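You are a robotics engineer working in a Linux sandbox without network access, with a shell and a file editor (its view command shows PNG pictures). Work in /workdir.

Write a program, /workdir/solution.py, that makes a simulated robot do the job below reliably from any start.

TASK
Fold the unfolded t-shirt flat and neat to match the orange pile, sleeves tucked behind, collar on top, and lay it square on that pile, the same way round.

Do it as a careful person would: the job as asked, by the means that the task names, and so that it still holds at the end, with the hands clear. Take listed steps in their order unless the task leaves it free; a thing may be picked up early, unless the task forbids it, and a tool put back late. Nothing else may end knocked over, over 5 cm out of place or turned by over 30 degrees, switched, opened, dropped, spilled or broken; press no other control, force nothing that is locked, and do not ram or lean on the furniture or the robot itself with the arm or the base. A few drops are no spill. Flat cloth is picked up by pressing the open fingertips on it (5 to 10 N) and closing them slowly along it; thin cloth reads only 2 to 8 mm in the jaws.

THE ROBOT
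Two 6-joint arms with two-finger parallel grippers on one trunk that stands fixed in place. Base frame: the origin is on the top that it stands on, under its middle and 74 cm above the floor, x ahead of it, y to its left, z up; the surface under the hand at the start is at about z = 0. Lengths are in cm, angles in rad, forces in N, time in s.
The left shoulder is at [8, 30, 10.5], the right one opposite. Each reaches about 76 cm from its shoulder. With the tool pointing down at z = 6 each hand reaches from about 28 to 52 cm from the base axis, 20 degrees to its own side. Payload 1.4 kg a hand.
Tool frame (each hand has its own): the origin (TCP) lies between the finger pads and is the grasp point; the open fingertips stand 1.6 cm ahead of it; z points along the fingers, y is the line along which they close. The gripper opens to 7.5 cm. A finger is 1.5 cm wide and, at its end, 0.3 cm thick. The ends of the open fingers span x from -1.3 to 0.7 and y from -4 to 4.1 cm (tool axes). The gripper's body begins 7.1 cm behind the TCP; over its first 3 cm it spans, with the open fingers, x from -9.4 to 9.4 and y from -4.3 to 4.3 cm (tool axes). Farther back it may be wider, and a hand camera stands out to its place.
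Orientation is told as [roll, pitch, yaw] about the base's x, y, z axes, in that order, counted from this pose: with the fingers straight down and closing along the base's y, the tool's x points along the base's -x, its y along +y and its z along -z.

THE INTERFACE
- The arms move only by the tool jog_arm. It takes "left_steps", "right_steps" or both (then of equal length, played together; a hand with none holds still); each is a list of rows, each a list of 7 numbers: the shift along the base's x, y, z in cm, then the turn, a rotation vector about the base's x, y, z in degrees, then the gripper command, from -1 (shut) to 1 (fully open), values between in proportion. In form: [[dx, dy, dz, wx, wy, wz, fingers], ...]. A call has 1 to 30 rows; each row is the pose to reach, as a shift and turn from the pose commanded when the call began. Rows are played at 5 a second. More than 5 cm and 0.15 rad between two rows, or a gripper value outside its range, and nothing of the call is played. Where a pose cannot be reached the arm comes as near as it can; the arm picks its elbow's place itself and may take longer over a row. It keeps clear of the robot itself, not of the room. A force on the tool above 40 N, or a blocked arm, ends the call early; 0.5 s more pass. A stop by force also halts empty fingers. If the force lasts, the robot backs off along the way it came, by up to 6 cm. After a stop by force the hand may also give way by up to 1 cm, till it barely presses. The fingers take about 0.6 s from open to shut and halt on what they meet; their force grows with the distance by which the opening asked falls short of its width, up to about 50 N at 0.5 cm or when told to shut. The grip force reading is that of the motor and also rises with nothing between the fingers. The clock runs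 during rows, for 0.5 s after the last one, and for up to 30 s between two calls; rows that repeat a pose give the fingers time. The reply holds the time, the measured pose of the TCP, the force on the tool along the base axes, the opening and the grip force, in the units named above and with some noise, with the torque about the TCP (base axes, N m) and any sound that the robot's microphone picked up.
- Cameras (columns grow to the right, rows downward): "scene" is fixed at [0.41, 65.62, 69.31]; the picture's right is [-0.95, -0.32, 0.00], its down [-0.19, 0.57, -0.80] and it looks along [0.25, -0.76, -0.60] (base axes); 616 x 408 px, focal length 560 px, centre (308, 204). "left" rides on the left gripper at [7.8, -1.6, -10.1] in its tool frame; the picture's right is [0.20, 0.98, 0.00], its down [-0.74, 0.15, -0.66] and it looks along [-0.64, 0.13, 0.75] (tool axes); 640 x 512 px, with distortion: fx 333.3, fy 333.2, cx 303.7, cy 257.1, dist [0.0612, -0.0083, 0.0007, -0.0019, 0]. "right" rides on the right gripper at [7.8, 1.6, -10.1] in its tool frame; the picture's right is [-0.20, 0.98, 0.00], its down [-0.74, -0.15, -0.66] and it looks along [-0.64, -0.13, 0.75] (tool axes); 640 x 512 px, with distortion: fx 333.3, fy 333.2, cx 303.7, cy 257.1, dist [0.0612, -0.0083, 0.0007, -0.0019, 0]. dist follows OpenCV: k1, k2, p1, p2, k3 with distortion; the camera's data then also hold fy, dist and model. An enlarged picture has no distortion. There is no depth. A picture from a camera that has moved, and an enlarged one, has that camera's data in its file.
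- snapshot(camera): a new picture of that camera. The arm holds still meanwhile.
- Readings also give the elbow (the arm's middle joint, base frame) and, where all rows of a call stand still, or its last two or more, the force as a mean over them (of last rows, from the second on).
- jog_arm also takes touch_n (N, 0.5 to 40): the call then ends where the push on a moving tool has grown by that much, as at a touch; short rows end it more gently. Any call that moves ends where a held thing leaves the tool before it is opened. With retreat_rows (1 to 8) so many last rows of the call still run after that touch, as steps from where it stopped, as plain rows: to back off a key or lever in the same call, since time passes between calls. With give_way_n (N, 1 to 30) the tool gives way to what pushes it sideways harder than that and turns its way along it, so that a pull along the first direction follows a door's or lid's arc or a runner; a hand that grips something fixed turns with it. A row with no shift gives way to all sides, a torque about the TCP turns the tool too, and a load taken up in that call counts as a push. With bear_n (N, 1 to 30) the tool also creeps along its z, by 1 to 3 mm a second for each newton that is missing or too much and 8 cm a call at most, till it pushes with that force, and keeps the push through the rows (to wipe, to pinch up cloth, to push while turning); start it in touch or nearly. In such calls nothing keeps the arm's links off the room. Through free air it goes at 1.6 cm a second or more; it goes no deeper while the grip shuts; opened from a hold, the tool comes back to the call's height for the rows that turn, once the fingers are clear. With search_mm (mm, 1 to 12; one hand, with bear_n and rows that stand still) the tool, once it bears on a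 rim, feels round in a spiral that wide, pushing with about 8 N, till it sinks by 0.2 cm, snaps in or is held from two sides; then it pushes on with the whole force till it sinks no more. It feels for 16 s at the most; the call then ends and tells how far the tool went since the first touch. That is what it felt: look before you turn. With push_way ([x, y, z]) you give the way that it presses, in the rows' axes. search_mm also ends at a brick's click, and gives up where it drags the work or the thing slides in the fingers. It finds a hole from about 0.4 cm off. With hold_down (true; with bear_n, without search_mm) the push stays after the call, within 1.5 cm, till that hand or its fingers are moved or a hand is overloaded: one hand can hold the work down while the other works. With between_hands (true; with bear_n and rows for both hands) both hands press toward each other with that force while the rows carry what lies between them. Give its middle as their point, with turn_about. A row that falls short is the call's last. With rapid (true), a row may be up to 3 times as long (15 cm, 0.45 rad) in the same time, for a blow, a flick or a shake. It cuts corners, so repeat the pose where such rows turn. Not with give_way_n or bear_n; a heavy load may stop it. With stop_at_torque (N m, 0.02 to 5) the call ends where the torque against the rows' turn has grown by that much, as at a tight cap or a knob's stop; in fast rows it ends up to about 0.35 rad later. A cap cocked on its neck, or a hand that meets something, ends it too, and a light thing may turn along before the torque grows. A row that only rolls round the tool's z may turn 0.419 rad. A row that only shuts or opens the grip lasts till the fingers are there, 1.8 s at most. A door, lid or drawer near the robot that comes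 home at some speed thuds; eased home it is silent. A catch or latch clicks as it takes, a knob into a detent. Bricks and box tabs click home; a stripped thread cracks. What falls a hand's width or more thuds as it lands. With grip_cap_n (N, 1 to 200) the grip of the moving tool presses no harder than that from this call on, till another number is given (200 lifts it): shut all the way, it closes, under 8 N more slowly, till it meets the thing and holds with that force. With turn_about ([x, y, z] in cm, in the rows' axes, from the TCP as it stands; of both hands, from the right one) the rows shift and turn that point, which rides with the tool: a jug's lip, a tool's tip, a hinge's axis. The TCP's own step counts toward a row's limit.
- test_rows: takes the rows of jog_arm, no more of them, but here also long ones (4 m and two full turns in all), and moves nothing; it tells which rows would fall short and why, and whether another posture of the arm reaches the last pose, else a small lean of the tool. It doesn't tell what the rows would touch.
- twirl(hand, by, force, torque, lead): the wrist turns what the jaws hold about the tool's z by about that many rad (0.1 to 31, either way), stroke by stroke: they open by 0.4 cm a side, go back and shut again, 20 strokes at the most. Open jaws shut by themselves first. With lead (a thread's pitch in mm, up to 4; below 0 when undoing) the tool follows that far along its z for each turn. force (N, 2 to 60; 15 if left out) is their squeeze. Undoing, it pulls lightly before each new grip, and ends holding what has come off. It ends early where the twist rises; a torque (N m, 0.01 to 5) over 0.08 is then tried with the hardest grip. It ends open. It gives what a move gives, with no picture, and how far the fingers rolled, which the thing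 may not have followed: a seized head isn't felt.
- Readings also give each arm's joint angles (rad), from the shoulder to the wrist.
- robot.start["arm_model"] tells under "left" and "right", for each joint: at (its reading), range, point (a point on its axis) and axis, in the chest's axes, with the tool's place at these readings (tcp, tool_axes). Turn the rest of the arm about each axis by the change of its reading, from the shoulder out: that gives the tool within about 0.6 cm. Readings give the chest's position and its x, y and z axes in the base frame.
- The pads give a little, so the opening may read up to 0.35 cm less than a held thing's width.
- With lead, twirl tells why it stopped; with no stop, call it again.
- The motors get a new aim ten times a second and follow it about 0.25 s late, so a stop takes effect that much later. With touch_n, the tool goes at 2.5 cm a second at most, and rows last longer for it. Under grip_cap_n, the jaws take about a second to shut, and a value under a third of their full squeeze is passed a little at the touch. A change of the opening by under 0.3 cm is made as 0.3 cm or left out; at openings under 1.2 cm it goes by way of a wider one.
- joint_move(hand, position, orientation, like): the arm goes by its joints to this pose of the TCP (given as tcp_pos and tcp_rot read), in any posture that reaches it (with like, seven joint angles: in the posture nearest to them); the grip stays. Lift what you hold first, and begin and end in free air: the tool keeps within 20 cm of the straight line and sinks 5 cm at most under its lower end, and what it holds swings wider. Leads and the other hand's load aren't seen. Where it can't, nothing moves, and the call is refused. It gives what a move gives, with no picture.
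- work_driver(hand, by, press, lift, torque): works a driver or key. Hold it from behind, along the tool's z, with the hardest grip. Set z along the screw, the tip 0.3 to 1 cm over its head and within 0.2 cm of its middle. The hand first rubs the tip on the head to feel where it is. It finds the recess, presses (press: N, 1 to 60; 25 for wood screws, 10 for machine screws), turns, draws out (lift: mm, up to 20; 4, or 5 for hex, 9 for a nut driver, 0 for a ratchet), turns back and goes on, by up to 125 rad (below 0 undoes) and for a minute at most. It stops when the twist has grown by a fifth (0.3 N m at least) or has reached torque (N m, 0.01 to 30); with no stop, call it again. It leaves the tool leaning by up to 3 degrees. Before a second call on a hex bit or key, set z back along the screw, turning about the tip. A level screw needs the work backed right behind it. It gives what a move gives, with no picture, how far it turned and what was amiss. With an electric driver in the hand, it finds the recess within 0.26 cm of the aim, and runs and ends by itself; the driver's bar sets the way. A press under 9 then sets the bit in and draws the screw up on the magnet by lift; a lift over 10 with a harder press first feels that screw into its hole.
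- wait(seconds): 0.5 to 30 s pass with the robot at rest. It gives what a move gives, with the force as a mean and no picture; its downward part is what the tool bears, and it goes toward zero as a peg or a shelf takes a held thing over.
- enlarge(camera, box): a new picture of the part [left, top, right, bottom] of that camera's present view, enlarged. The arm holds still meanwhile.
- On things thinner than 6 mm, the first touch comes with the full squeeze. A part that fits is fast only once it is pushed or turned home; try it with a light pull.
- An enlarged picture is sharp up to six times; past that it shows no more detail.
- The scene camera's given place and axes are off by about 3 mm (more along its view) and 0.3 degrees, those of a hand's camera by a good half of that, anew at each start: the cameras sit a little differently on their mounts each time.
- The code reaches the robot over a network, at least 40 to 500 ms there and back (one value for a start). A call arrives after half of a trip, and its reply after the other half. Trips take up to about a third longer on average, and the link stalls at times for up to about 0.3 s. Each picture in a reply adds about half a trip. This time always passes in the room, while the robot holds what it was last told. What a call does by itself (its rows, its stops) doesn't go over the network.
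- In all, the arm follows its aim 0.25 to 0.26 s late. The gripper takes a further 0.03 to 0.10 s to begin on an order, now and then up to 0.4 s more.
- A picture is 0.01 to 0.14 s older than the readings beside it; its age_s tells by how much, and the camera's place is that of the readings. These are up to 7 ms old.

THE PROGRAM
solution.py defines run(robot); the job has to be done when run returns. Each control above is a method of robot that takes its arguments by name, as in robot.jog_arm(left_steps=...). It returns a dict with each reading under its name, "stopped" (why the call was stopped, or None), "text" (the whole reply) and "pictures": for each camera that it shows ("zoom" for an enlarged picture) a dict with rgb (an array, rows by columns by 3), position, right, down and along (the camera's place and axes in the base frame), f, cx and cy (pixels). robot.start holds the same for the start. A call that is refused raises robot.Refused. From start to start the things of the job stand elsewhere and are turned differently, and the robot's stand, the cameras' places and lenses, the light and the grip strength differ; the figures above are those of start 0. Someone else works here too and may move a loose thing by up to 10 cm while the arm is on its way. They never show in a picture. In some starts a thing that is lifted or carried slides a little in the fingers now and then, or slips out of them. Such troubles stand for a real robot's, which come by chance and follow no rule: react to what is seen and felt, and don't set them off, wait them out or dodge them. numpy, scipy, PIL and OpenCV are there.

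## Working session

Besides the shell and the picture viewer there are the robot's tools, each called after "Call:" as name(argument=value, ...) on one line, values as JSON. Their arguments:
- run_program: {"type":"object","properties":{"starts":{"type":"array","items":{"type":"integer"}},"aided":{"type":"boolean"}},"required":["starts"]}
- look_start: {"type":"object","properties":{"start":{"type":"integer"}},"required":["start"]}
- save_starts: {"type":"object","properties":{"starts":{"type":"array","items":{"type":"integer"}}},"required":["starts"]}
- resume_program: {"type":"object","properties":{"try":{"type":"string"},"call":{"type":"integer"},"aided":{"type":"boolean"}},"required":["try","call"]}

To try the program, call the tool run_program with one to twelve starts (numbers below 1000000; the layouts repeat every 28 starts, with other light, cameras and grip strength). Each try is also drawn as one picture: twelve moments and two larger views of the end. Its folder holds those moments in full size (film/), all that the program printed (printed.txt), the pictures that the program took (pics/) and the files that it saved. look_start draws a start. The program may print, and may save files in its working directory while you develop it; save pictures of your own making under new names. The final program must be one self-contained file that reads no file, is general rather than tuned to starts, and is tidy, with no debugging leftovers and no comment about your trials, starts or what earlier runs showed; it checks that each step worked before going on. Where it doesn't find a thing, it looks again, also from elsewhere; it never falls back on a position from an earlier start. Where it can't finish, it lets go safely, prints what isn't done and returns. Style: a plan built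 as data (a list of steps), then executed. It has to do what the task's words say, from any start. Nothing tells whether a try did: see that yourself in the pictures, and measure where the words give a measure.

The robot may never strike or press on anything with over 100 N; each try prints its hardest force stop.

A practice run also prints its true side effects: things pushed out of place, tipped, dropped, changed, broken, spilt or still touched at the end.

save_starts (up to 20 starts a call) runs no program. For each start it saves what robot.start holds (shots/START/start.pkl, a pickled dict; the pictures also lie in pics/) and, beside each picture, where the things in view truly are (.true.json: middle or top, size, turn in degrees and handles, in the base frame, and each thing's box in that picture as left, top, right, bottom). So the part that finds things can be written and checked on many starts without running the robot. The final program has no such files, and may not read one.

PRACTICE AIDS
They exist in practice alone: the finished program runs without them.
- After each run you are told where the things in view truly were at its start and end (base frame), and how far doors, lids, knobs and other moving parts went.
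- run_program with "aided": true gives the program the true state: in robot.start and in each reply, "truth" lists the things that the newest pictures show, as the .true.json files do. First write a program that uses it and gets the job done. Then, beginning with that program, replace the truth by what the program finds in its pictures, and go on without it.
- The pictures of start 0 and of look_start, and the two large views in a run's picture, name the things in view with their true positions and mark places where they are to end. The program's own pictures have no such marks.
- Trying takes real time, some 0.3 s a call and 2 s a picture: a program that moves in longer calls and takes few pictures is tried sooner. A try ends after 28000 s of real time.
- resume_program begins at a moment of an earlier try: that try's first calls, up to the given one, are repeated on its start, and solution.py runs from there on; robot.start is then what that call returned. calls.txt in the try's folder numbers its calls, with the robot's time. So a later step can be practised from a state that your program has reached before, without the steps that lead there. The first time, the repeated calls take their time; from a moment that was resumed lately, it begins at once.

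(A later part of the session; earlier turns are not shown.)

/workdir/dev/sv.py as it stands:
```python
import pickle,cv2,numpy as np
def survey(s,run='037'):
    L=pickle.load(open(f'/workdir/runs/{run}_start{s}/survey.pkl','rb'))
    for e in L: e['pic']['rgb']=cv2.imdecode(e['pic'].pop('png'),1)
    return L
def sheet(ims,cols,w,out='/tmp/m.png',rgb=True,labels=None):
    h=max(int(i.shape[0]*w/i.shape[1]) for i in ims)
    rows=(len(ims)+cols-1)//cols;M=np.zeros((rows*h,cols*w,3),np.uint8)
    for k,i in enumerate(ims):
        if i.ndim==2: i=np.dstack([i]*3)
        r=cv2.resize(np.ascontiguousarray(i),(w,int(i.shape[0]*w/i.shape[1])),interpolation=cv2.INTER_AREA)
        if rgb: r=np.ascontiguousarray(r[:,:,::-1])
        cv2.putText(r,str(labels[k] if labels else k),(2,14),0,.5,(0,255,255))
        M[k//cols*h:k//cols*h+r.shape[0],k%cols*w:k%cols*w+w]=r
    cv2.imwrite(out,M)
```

```bash
cd /workdir; cat src/e_shirt.py src/f_job.py src/x_dev.py; cat /tmp/e2.py; cat mk.sh
```

```text
# ------------------------------------------------------------------------------------------------ the shirt

# Half of the flat shirt's outline, along it from the collar and across it: neck, shoulder, sleeve, armpit and hem.
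HALF = np.array([(1.5, 0), (1.1, 2.8), (0, 5.0), (4.5, 12.7), (9.5, 22.8), (17, 20.0), (16.5, 15.75), (43, 15.75), (43, 0)])
LENGTH, DIAGONAL = 43.0, 51.0
SHOULDER = np.array([5.4, 14.5])            # where a hand holds the top edge
PRINT = np.array([15.0, 0.0])


def edge_points(first, last):
    """Points along the pattern's outline between two of its corners, on both sides, and their inward normals."""
    points, normals = [], []
    for a, b in zip(HALF[first:last], HALF[first + 1:last + 1]):
        n = int(length(b - a)) + 1
        points += [a + (b - a) * (i + 0.5) / n for i in range(n)]
        normals += [unit(bearing(b - a) - 90)] * n
    return tuple(np.array([v, np.array(v) * [1, -1]]) for v in (points, normals))


NECK, SHOULDERS, SLEEVES, SIDES, HEM = (edge_points(*ends) for ends in ((0, 2), (2, 3), (3, 6), (6, 7), (7, 8)))


class Shirt:
    """The shirt's silhouette, and the place where the pattern of the flat shirt fits its top edge best."""

    def __init__(self, view, mask):
        self.view, self.mask, self.edge = view, mask, outline(mask)
        self.inset = blur(depth(mask) - depth(~mask), 0.2)
        inward = self.inward(self.edge[::4])
        poses = np.concatenate([np.c_[self.edge[::4], inward + turn] for turn in range(-40, 41, 8)])
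        poses[:, :2] -= HALF[0, 0] * unit(poses[:, 2]).T
        rng = np.random.default_rng(0)
        for keep, spread in ((30, 0.8), (10, 0.5), (5, 0.3), (3, 0.15)):
            poses = poses[np.argsort(-self.likeness(poses))[:keep]]
            poses = np.r_[poses, poses.repeat(60, 0) + rng.standard_normal((60 * keep, 3)) * [1, 1, 4] * spread]
        best = poses[np.argmax(self.likeness(poses))]
        self.frame = Box(best[:2], best[2], (0, 0))
        self.neck, self.shoulders, self.sleeves, self.sides, self.hem = (
            self.matches(part, best[None], 1.0)[0] for part in (NECK, SHOULDERS, SLEEVES, SIDES, HEM))
        self.face_up = area(view.print & mask & (length(GRID - self.frame.outside(PRINT)) < 9)) > 4

    def inward(self, points):
        slope = [sample(self.inset, points + d) - sample(self.inset, points - d) for d in 1.5 * np.eye(2)]
        return np.degrees(np.arctan2(slope[1], slope[0]))

    def matches(self, part, poses, slack):
        """How well a part of the pattern's outline lies on the silhouette's, for each pose and either side."""
        c, s = unit(poses[:, 2])
        turn = np.array([[c, s], [-s, c]]).transpose(2, 0, 1)[:, None]
        on, within = (sample(self.inset, poses[:, None, None, :2] + p @ turn) for p in (part[0], part[0] + 1.5 * part[1]))
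        return (np.exp(-0.5 * (on / slack) ** 2) * np.clip(within - on, 0, 1)).mean(2)

    def likeness(self, poses):
        weights = ((NECK, 1.5, 0.5), (SHOULDERS, 1.0, 0.7), (SLEEVES, 1.0, 1.0), (SIDES, 1.0, 1.0))
        return sum(weight * self.matches(part, poses, slack).mean(1) for part, weight, slack in weights)

    def grip(self, place, inward, inset=1.2):
        """Where, and closing which way, to pinch the edge that lies near a place of the pattern."""
        line = self.frame.outside(place + np.arange(-4, 4, 0.2)[:, None] * unit(inward))
        return line[np.argmin(np.abs(sample(self.inset, line) - inset))], self.frame.heading + inward

    def tip(self, point, inset=1.5):
        """Where, and closing which way, to pinch a tip of the silhouette."""
        cells = GRID[self.mask]
        inward = bearing(cells[length(cells - point) < 4.0].mean(0) - point)
        return point + inset * unit(inward), inward

    def farthest(self, origin):
        return self.edge[np.argmax(length(self.edge - origin))]


# ------------------------------------------------------------------------------------------------ the job

DIAGONAL = 51.0                             # from a corner of the hem to the tip of the far sleeve
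LOOSE = (1.0, 0.05)                         # a hand from which cloth hangs may spin freely


def corner(mask, tip, inset=1.5):
    """Where, and closing which way, to pinch the tip of a silhouette."""
    cells = GRID[mask]
    inward = bearing(cells[length(cells - tip) < 4.0].mean(0) - tip)
    return tip + inset * unit(inward), inward


def farthest(mask, origin):
    edge = outline(mask)
    return edge[np.argmax(length(edge - origin))]


class Job:
    def __init__(self, robot):
        self.arms = Arms(robot)
        self.table = Table(self.arms)

    def take_out(self, heap):
        arms, table = self.arms, self.table
        middle = GRID[table.find_shirt(length(GRID - heap) < 15, 6.0)[1]].mean(0)
        room, arms.room = arms.room, None
        _, fault, q = arms.grasp_plan(LEFT, at(middle, 5.0), 90 + bearing(middle - FOOT[LEFT][:2]))
        arms.hover({LEFT: q}, 6.5, 10.0)
        arms.open([LEFT], 0)
        arms.shift([LEFT], UP * 12)
        arms.room = room
        if not arms.holds(LEFT):
            raise Trouble("the grasp caught nothing")
        return self.trail(40.0)

    def trail(self, lift=20.0):
        """Lifts the shirt with the left hand and lays it out in a line, lowest point first."""
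        arms = self.arms
        line = self.table.place([(s, t) for s in range(0, 56, 5) for t in (-9, 9)],
                                [(RIGHT, (0, 0), 56), (LEFT, (0, 0), 56), (LEFT, (52, 0), 56)], range(75, 106, 5))
        start, end = line.outside([(-3, 0), (53, 0)])
        up = [at(arms.tip(LEFT), lift), at(start, DIAGONAL + 3)]
        down = [{LEFT: arms.swung(LEFT, at(end, 2.5))}]
        arms.carry([{LEFT: arms.swung(LEFT, p)} for p in up], 20.0, hold=3, stiff=LOOSE)
        arms.carry(down, 18.0, stiff=LOOSE)
        arms.let_go([LEFT], gap=4.5)
        return Box(line.outside((27, 0)), line.heading, (62, 26)), end

    def lay(self, frame, width, drop):
        """Lifts the edge that both hands hold, stretches it, and lays the shirt out along the frame's heading."""
        arms = self.arms
        across = unit(frame.heading + 90) * np.sign(unit(frame.heading)[0]) * width / 2

        def key(middle, z):
            return {h: arms.swung(h, at(middle + SIDE[h] * across, z)) for h in HANDS}

        start = frame.outside((drop, 0))
        now = (arms.tip(LEFT) + arms.tip(RIGHT))[:2] / 2
        up = [key((2 * now + start) / 3, drop * 0.6), key((now + 2 * start) / 3, drop + 6), key(start, drop + 2)]
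        down = [key(start + t * (frame.middle - start), drop + 2 - (drop - 0.5) * t ** 1.2) for t in (0.25, 0.5, 0.75, 1)]
        arms.carry(up, 18.0, hold=3, stiff=LOOSE)
        arms.carry(down, 15.0, stiff=LOOSE)
        arms.let_go(HANDS, gap=4.0)
        arms.park(RIGHT)

    def lay_diagonal(self, mask, ends):
        spots = {h: corner(mask, p) for h, p in zip((RIGHT, LEFT), sorted(ends, key=lambda p: p[1]))}
        frame = self.table.place([(0, -27), (0, 0), (0, 27), (15, -18), (15, 18), (29, -12), (29, 0), (29, 12)],
                                 [(RIGHT, (1, 24), 56), (LEFT, (1, -24), 56), (LEFT, (28, -8), 56), (RIGHT, (28, 8), 56)],
                                 range(165, 196, 5))
        self.arms.pinch(spots, 4.0)
        self.lay(frame, length(spots[LEFT][0] - spots[RIGHT][0]), 30.0)
        return Box(frame.outside((13, 0)), frame.heading, (38, 58))

import time, pickle, traceback
def log(*a):
    with open('log.txt','a') as f: print(*a,file=f)
_jog=Arms.jog
def jog(self,rows,**o):
    t=time.time();t0=self.last['time'];aim={h:np.array(self.last[h+'_tcp_pos'])+r[-1][:3] for h,r in rows.items()}
    _jog(self,rows,**o)
    for h in rows: log(f"t={self.last['time']} real {time.time()-t:.0f}/{self.last['time']-t0:.1f}",h[0],'tip',self.tip(h).round(1),'err',(self.last[h+'_tcp_pos']-aim[h]).round(1),'q',self.joints(h).round(2),'F',self.last[h+'_force'],'gap',self.last[h+'_finger_gap'],self.last[h+'_grip_force'])
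    extra=[l for l in self.last['text'].split('\n') if not l.startswith(('left_','right_','time','chest','left joints','right joints','hardest','stops so'))]
    if extra: log('   >>',extra)
Arms.jog=jog
L_,R_=HANDS
A=lambda *v:np.array(v,float)
TRUTH={};NV=[0]
_snap=Table.snapshot
def snapshot(self,h):
    rb=self.arms.robot
    class W:
        def snapshot(s,camera):
            r=rb.snapshot(camera=camera)
            for t in r.get('truth',[]): TRUTH[t['name']]=t
            return r
    self.arms.robot=W()
    try: p=_snap(self,h)
    finally: self.arms.robot=rb
    if self.grain: log('   align',(p.arm.pose(p.q,p.error)[0]-p.arm.pose(p.q)[0]).round(1),'eye',p.eye.round(0))
    return p
Table.snapshot=snapshot
def keep(tag,view,mask):
    NV[0]+=1;t=TRUTH.get('orange t-shirt',{})
    log('   KEEP',NV[0],tag,{k:t.get(k) for k in ('own_corners','neck','lies_open','top_z')})
    pickle.dump(dict(tag=tag,rgb=cv2.imencode('.png',np.uint8(view.rgb.clip(0,255)))[1],mask=np.packbits(mask),print=np.packbits(view.print),truth=dict(TRUTH)),open(f'view{NV[0]:02d}.pkl','wb'))
def save_state(j):
    T=j.table;pickle.dump(dict(err={h:j.arms.arm[h].error for h in HANDS},grain=(T.grain.total.astype(np.float16),T.grain.count.astype(np.uint8)),clear=T.clearance.astype(np.float16),walls=j.arms.walls,pile=(T.pile.middle,T.pile.heading,T.pile.size)),open('state.pkl','wb'))
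def resumed(robot,state):
    import base64,zlib
    d=pickle.loads(zlib.decompress(base64.b85decode(state)))
    j=Job(robot);a=j.arms;T=j.table;a.last=robot.wait(seconds=0.5)
    a.gap={h:(0 if a.last[h+'_finger_gap']<1.2 else a.last[h+'_finger_gap']) for h in HANDS}
    for h in HANDS: a.arm[h].error=np.array(d['err'][h])
    G=T.grain=Grain([]);G.count=np.frombuffer(d['known'],np.uint8).reshape(MAP_SHAPE).astype(np.float32);G.total=np.frombuffer(d['mean'],np.int8).reshape(MAP_SHAPE).astype(np.float32)/200;G.mean,G.known=G.total.copy(),G.count.copy()
    free=np.frombuffer(d['free'],np.uint8).reshape(MAP_SHAPE)>0;T.clearance=depth(free)-depth(~free);a.room=lambda xy:np.maximum(sample(T.clearance,xy),0);a.walls=d['walls'];T.pile=Box(*d['pile'])
    return j
def zoom(a,box=(290,0,470,170)): a.robot.enlarge(camera='scene',box=list(box))
_cal=calibrate
def calibrate(arms,scenes,pictures):
    out=[]
    for p in scenes+pictures:
        d=dict(p.data);d['png']=cv2.imencode('.png',d.pop('rgb'))[1];k=p.arm.h if p.arm else 'scene';out.append(dict(kind=k,pic=d,q={k:p.q}))
    pickle.dump(out,open('survey.pkl','wb'))
    return _cal(arms,scenes,pictures)
def run(robot):
    j=Job(robot);a=j.arms;T=j.table
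    try:
        heap=T.survey();save_state(j);log('pile',T.pile.middle,T.pile.heading,T.pile.size)
        box,end=j.take_out(heap)
        T.find_pile();log('pile',T.pile.middle,T.pile.heading,T.pile.size,TRUTH['folded orange t-shirt']);save_state(j)
        for i in range(4):
            view,mask=T.find_shirt(box.cells());keep('trail',view,mask)
            tip=farthest(mask,end);end=farthest(mask,tip);log('   length',length(tip-end))
            if (length(tip-end)>47 and i>0) or i==3: break
            a.pinch({L_:corner(mask,tip)},4.0);box,end=j.trail()
        box=j.lay_diagonal(mask,[tip,end])
        keep('diag',*T.find_shirt(box.cells()))
    except Trouble as e:
        print('TROUBLE',e);log(traceback.format_exc())
#!/bin/bash
# usage: mk.sh < experiment.py
cd /workdir; cat src/[a-w]_*.py src/x_dev.py - > solution.py
```

```bash
cd /workdir; cat /tmp/f1.py; cat dev/kv.py; cat dev/state.py; cat /tmp/d1.py; cat /tmp/e1.py | cut -c1-220 | tail -40; ls runs | tail -20; sed -n '/def flip/,/^def run/p' runs/034_start27/solution.py
```

```text
import sys;sys.path.insert(0,'/workdir/dev')
from kv import *
import time
class V:pass
F=sorted(f for r in sys.argv[1].split(',') for f in glob.glob(f'/workdir/runs/{r}*/view*.pkl'));D=[load(f) for f in F]
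if len(sys.argv)>4: D=[d for d in D if any(k in d['tag'] for k in sys.argv[4].split(','))]
for d in D:
    v=V();v.print=d['print'];v.rgb=d['rgb'];t=time.time();s=Shirt(v,d['mask'])
    print(d['name'],d['tag'],*[np.round(x,2) for x in (s.neck,s.shoulders,s.sleeves,s.sides,s.hem)],s.face_up,round(area(s.mask)),round(s.frame.heading),s.frame.middle.round(1))
    d['lines']=[(s.frame.outside(np.r_[HALF,HALF[::-1]*[1,-1]]),(0,255,255))]
sheet([draw(d,False) for d in D],int(sys.argv[2]),int(sys.argv[3]),labels=[d['name'][4:]+' '+d['tag'] for d in D])
# sheet of kept views: kv.py run [cols] [width] [filter]
import sys;sys.path.insert(0,'/workdir/dev')
from lib import *
def load(f):
    d=pickle.load(open(f,'rb'));d['rgb']=cv2.imdecode(d['rgb'],1)
    for k in ('mask','print'): d[k]=np.unpackbits(d[k])[:MAP_SHAPE[0]*MAP_SHAPE[1]].reshape(MAP_SHAPE)>0
    d['name']=f.split('/')[-2].replace('_start','/')+':'+f[-6:-4];return d
def draw(d,marks=True,box=None):
    im=d['rgb'].copy();t=d['truth'].get('orange t-shirt')
    if marks and t:
        for k,c in enumerate(t['own_corners']): cv2.circle(im,tuple(px(c[:2])),4,[(0,0,255),(0,200,255),(0,160,0),(150,255,0)][k],-1)
        cv2.circle(im,tuple(px(t['neck'][:2])),4,(255,255,255),-1)
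    for P,c in d.get('lines',[]): cv2.polylines(im,[px(P)],False,c)
    if box is None:
        m=(GRID[d['mask']].min(0)+GRID[d['mask']].max(0))/2;x=np.clip(m[0],19,47);box=(x-26.5,x+26.5,m[1]-31,m[1]+31)
    return show(im,box)
if __name__=='__main__':
    F=sorted(f for r in sys.argv[1].split(',') for f in glob.glob(f'/workdir/runs/{r}*/view*.pkl'));D=[load(f) for f in F]
    if len(sys.argv)>4: D=[d for d in D if any(k in d['tag'] for k in sys.argv[4].split(','))]
    sheet([draw(d) for d in D],int(sys.argv[2]),int(sys.argv[3]),labels=[d['name'][4:]+' '+d['tag'] for d in D])
# prints STATE=... for a run folder
import sys,pickle,zlib,base64,numpy as np
d=pickle.load(open(sys.argv[1]+'/state.pkl','rb'));t,c=d['grain']
o=dict(err={h:e.tolist() for h,e in d['err'].items()},known=(c>0).astype(np.uint8).tobytes(),mean=np.int8(np.round(t/np.maximum(c,1)*200)).tobytes(),free=(d['clear']>0).astype(np.uint8).tobytes(),walls=tuple(map(float,d['walls'])),pile=(d['pile'][0].tolist(),float(d['pile'][1]),d['pile'][2].tolist()))
print('STATE=%r'%base64.b85encode(zlib.compress(pickle.dumps(o),9)).decode())
import sys;sys.path.insert(0,'/workdir/dev')
from lib import *
import time
class Fake:
    def __init__(s):
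        s.t=0;s.arm={h:Arm(h) for h in HANDS};s.q={h:np.array([0,.435,1.265,1.447,0,0]) for h in HANDS};s.g={h:7.5 for h in HANDS};s.start=s.r()
    def r(s):
        d={'time':round(s.t,1),'stopped':None,'text':'time'}
        for h,q in s.q.items():
            S_=SIDE[h];d.update({h+'_joint angles':[-S_*q[0],q[1],0,q[2],q[3],S_*q[4]+np.pi/2,S_*q[5]],h+'_finger_gap':max(.3,s.g[h])})
        return d
def play(self,paths,speed,hold=0,**o):
    for h,Q in paths.items(): self.robot.q[h]=np.array(Q[-1]);self.robot.g[h]=self.gap[h]
    self.last=self.robot.r();return True
def jog(self,rows,**o):
    for h in rows: self.robot.g[h]=(rows[h][-1][6]+1)*3.75
    self.last=self.robot.r()
Arms.play=play;Arms.jog=jog
_route=Arms.route
def route(self,keys,**k):
    p,w=_route(self,keys,**k)
    if w>.3 or V: print('   route',round(w,1),{h:(keys[-1][h][0].round(0),p[h][-1].round(1)) for h in p})
    return p,w
Arms.route=route;V=0
def setup(s):
    arm,S,P,G=pickle.load(open(f'/tmp/sv{s}.pkl','rb'))
    for p in P: p.clear=Picture(p.data,p.arm,p.q).clear
    j=Job(Fake());j.arms.arm=arm;v=View(P,PILE_HEIGHT);found=sorted(blobs(v.cloth,80)[:2],key=lambda b:area(b&v.print))
    j.table.map_room(S+P,found[0]);j.table.pile=Box.around(found[1],0.);j.arms.park(RIGHT);return j,GRID[found[0]].mean(0)
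if __name__=='__main__':
  for s in map(int,sys.argv[1:]):
    j,heap=setup(s);a=j.arms;room,a.room=a.room,None
    c,f,q=a.grasp_plan(LEFT,at(heap,5),90+bearing(heap-FOOT[LEFT][:2]));print(s,np.round(a.walls),'heap',heap.round(),round(c,2),round(f,2),q.round(1),'right',a.grasp_plan(RIGHT,at(heap,5),0)[:2])
    a.hover({LEFT:q},6.5,10);a.open([LEFT],0);a.shift([LEFT],UP*12);a.room=room
    try:
        line,end=j.trail(40);print('  line',line.middle,line.heading)
        m=filled(line.outside(np.array([(0,0),(15,8),(40,6),(51,0),(40,-6),(15,-8)])))
        a.pinch({LEFT:corner(m,line.middle)});j.trail()
        _p=j.table.place
        j.table.place=lambda *k:(lambda f:(print('  frame',f.middle,f.heading),f)[1])(_p(*k))
        j.lay_diagonal(m,line.outside(np.array([(0,0),(51,0)])))
    except Trouble as e: print('  TROUBLE',e)
def run(robot):
    a=resumed(robot)
    C=A(24.3,27.5);u=unit(-5);v=unit(85);W=7.0
    pts={L_:C+v*W,R_:C-v*W}
    def keys_of(now):
        K=[]
        for s,z in ((3,6),(7,13),(11,18.5),(17,17),(23,12),(27.5,6.5),(29,3.5)):
            K.append({h:(at(C+u*s+SIDE[h]*v*(W+.5),z),now[h][1]) for h in HANDS})
        return K
    q=pair_plan(a,pts,{L_:CL,R_:CL},keys_of)
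    pinch_at(a,R_,q[R_],3.2);pinch_at(a,L_,q[L_],3.2)
    K=keys_of({h:a.pose(h) for h in HANDS});truth(a,L_);truth(a,R_)
    for k in (K[:3],K[3:5],K[5:]): a.carry(k,speed=10);zoom(a)
    a.let_go(HANDS,gap=3.5)
    a.go(R_,[38,-20,24],110,(.6,.2,-.7))
    overhead(a,(44,25))
    a.go(L_,[30,62,22],140,(.3,.4,-.8));zoom(a);truth(a)
037_start9
038_start27
039_start27
040_start27
041_start0
041_start1
041_start10
041_start16
041_start2
041_start24
041_start27
041_start3
041_start5
041_start7
041_start8
041_start9
042_start2
042_start27
042_start8
043_start27
def flip(a,h,p,t,tilt=40,hgt=.55,gap=3.0,z=0,zend=1.5,close=None,push=0):
    p,t=A(*p),A(*t);d=t-p;u=d/np.linalg.norm(d)
    a.pinch(h,p,bearing(d) if close is None else close,gap=gap,z=z)
    p0,R=a.pose(h);truth(a,h);z0=z+.5
    ax=A(-u[1],u[0],0);r=np.linalg.norm(d)/2
    keys=[]
    for s in np.linspace(0,1,7)[1:]:
        c=(1-np.cos(np.pi*s))/2
        keys.append({h:(at(p+d*c,z0+(zend-z0)*c+hgt*r*np.sin(np.pi*s)),turned(R,ax,tilt*c))})
    a.carry(keys,speed=10,hold=1);truth(a,h)
    a.open([h],gap+.5)
    a.carry([{h:(a.tip(h)+at(u*2,2),a.pose(h)[1])},{h:(a.tip(h)+at(u*3,8),a.pose(h)[1])}])
def run(robot):
```

```bash
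cd /workdir; python3 /tmp/f1.py 042 5 300 && python3 -c "
import cv2;print(cv2.imread('/tmp/m.png').shape)"
```

```text
042/2:01 trail [0.78 0.96] [0.89 0.85] [0.1  0.07] [0. 0.] [0. 0.] False 325 -218 [50.4 34.2]
042/2:02 trail [0.93 0.91] [0.95 0.47] [0.25 0.  ] [0.18 0.  ] [0. 0.] False 507 -162 [53.3 24.1]
042/2:03 trail [0.9  0.93] [0.61 0.5 ] [0.73 0.  ] [0.28 0.  ] [0. 0.] False 594 -159 [52.  27.6]
042/2:04 diag [0.99 0.99] [0.99 0.93] [0.69 0.5 ] [0.1 0.8] [0.   0.29] True 1074 -41 [25.3 20.6]
042/8:01 trail [0.85 0.88] [0.86 0.75] [0.06 0.01] [0. 0.] [0. 0.] False 403 150 [51.4 48.3]
042/8:02 trail [0.98 0.98] [0.28 0.72] [0.17 0.  ] [0. 0.] [0. 0.] False 538 -171 [47.3 52.4]
042/8:03 trail [0.92 0.98] [0.95 0.03] [0.3  0.31] [0. 0.] [0. 0.] False 591 9 [34.9 39.8]
042/8:04 diag [0.99 0.98] [0.92 0.97] [0.66 0.51] [0.02 0.79] [0.   0.06] True 1030 -47 [32.6 40.7]
(512, 1500, 3)
```

View /tmp/m.png

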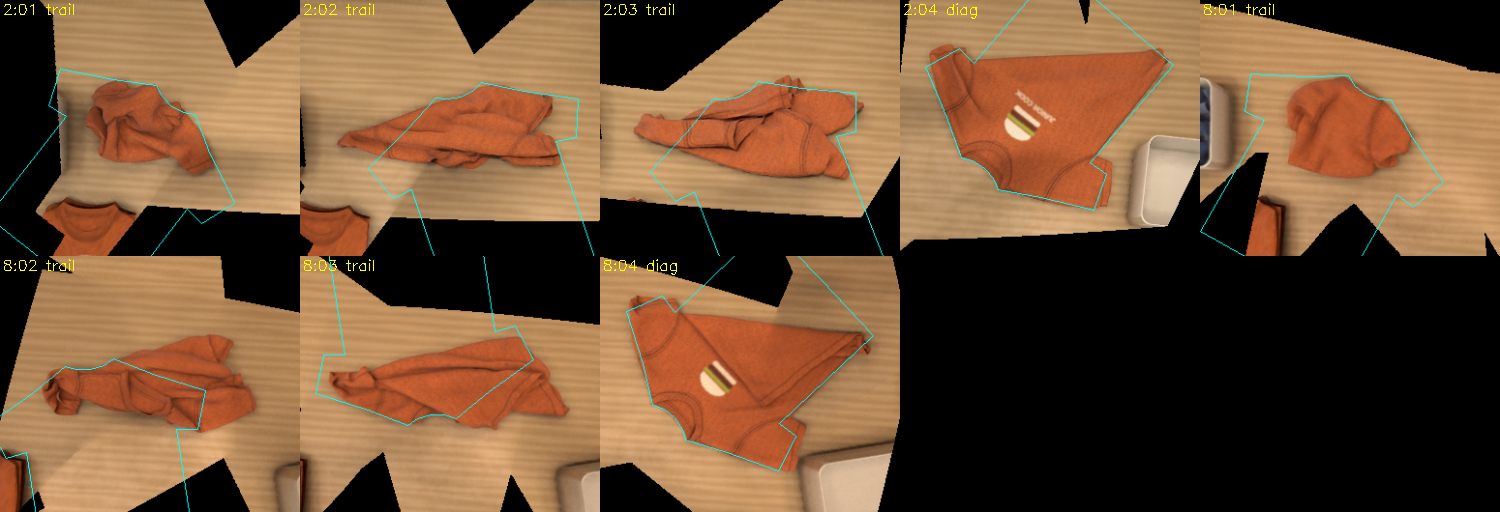

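```bash
cd /workdir; sed -n '/^def run/,$p' runs/034_start27/solution.py; ls runs/034_start27 runs/034_start27/pics runs/040_start27 runs/040_start27/pics; grep -v "^t=\|>>" runs/034_start27/log.txt | cut -c1-260 | tail -30; cat dev/lib.py
```

```text
def run(robot):
    a=resumed(robot)
    flip(a,L_,[33.6,47.6],[33.8,26.5],zend=1.5)
    side_look(a)
    flip(a,L_,[56.5,40.6],[56.3,30.8],hgt=.8)
    side_look(a)
    flip(a,L_,[31,5.3],[32.5,29.5],zend=2.5)
    side_look(a)
    flip(a,L_,[55.5,11.6],[56,22],hgt=.8)
    side_look(a);truth(a)
runs/034_start27:
calls.txt
film
film.png
log.txt
pics
printed.txt
solution.py

runs/034_start27/pics:
141_scene.json
141_scene.png
147_left.json
147_left.png
149_left.json
149_left.png
153_zoom.json
153_zoom.png
158_left.json
158_left.png
161_left.json
161_left.png
165_zoom.json
165_zoom.png
170_left.json
170_left.png
172_left.json
172_left.png
176_zoom.json
176_zoom.png
188_left.json
188_left.png
190_left.json
190_left.png
194_zoom.json
194_zoom.png
195_scene.json
195_scene.png

runs/040_start27:
calls.txt
film
film.png
log.txt
pics
printed.txt
solution.py
top1.png

runs/040_start27/pics:
198_scene.json
198_scene.png
214_left.json
214_left.png
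215_right.json
215_right.png
217_zoom.json
217_zoom.png
219_zoom.json
219_zoom.png
221_zoom.json
221_zoom.png
227_left.json
227_left.png
229_zoom.json
229_zoom.png
230_scene.json
230_scene.png
   shirt {'own_corners': [[59.4, 40.4, 1.1], [58.3, 10.8, 1.5], [29.8, 5.3, 2.9], [29.7, 48.8, 0.3]], 'neck': [21.0, 27.8, 0.2], 'lies_open': 0.89, 'top_z': 3.0}
   shirt {'own_corners': [[59.7, 40.5, 1.1], [58.3, 10.8, 1.5], [29.8, 5.3, 2.9], [31.9, 27.2, 2.8]], 'neck': [20.4, 27.6, 0.2], 'lies_open': 0.76, 'top_z': 3.4}
   shirt {'own_corners': [[60.2, 41.9, 1.1], [58.8, 11.4, 1.4], [29.9, 5.2, 3.0], [31.6, 26.5, 3.4]], 'neck': [20.1, 27.5, 0.2], 'lies_open': 0.78, 'top_z': 3.4}
   shirt {'own_corners': [[59.4, 31.8, 2.9], [58.7, 11.2, 1.4], [29.9, 5.2, 3.0], [31.5, 26.5, 3.4]], 'neck': [20.1, 27.5, 0.2], 'lies_open': 0.72, 'top_z': 3.4}
   shirt {'own_corners': [[60.3, 31.0, 2.4], [58.7, 11.0, 1.2], [29.7, 4.7, 0.2], [31.5, 26.3, 3.4]], 'neck': [20.2, 27.4, 0.2], 'lies_open': 0.74, 'top_z': 3.4}
   shirt {'own_corners': [[60.3, 31.0, 2.4], [59.0, 11.9, 2.0], [31.4, 29.5, 1.0], [31.3, 27.9, 1.6]], 'neck': [20.1, 27.4, 0.2], 'lies_open': 0.59, 'top_z': 3.2}
   shirt {'own_corners': [[61.7, 28.3, 2.4], [59.0, 8.9, 1.2], [32.3, 28.1, 1.8], [32.2, 26.6, 2.3]], 'neck': [20.4, 27.9, 0.2], 'lies_open': 0.64, 'top_z': 3.2}
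   shirt {'own_corners': [[61.7, 28.4, 2.4], [59.0, 21.3, 2.7], [32.2, 28.2, 1.7], [32.1, 26.7, 2.2]], 'neck': [20.4, 27.9, 0.2], 'lies_open': 0.54, 'top_z': 3.2}
   shirt {'own_corners': [[61.7, 28.4, 2.4], [59.6, 20.9, 2.0], [32.2, 28.2, 1.8], [32.1, 26.6, 2.2]], 'neck': [20.4, 27.9, 0.2], 'lies_open': 0.56, 'top_z': 3.2}
import sys,glob;sys.path.insert(0,'/workdir/dev')
from sv import *
exec(''.join(open(f).read() for f in sorted(glob.glob('/workdir/src/[a-w]_*.py'))))
def show(im,box=None):
    im=im[::-1,::-1]
    if box is not None:
        x0,x1,y0,y1=box;H,W=MAP_SHAPE
        im=im[H-int((x1-MAP_LO[0])/CELL):H-int((x0-MAP_LO[0])/CELL),W-int((y1-MAP_LO[1])/CELL):W-int((y0-MAP_LO[1])/CELL)]
    return np.ascontiguousarray(np.clip(im,0,255).astype(np.uint8))
def px(P): return np.int32(np.round(((np.asarray(P)-MAP_LO)/CELL)[...,::-1]))
```

```bash
cd /workdir; grep -n "^CL\|CL=" runs/040_start27/solution.py | cut -c1-100; python3 - <<'E'
import cv2,numpy as np
d='runs/040_start27/'
I=[cv2.imread(d+f) for f in ('pics/217_zoom.png','pics/219_zoom.png','pics/221_zoom.png','pics/229_zoom.png','top1.png')]
cv2.imwrite('/tmp/m.png',np.hstack([cv2.resize(i,(int(i.shape[1]*320/i.shape[0]),320),interpolation=cv2.INTER_AREA) for i in I]))
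E
```

```text
543:CL=-5
```

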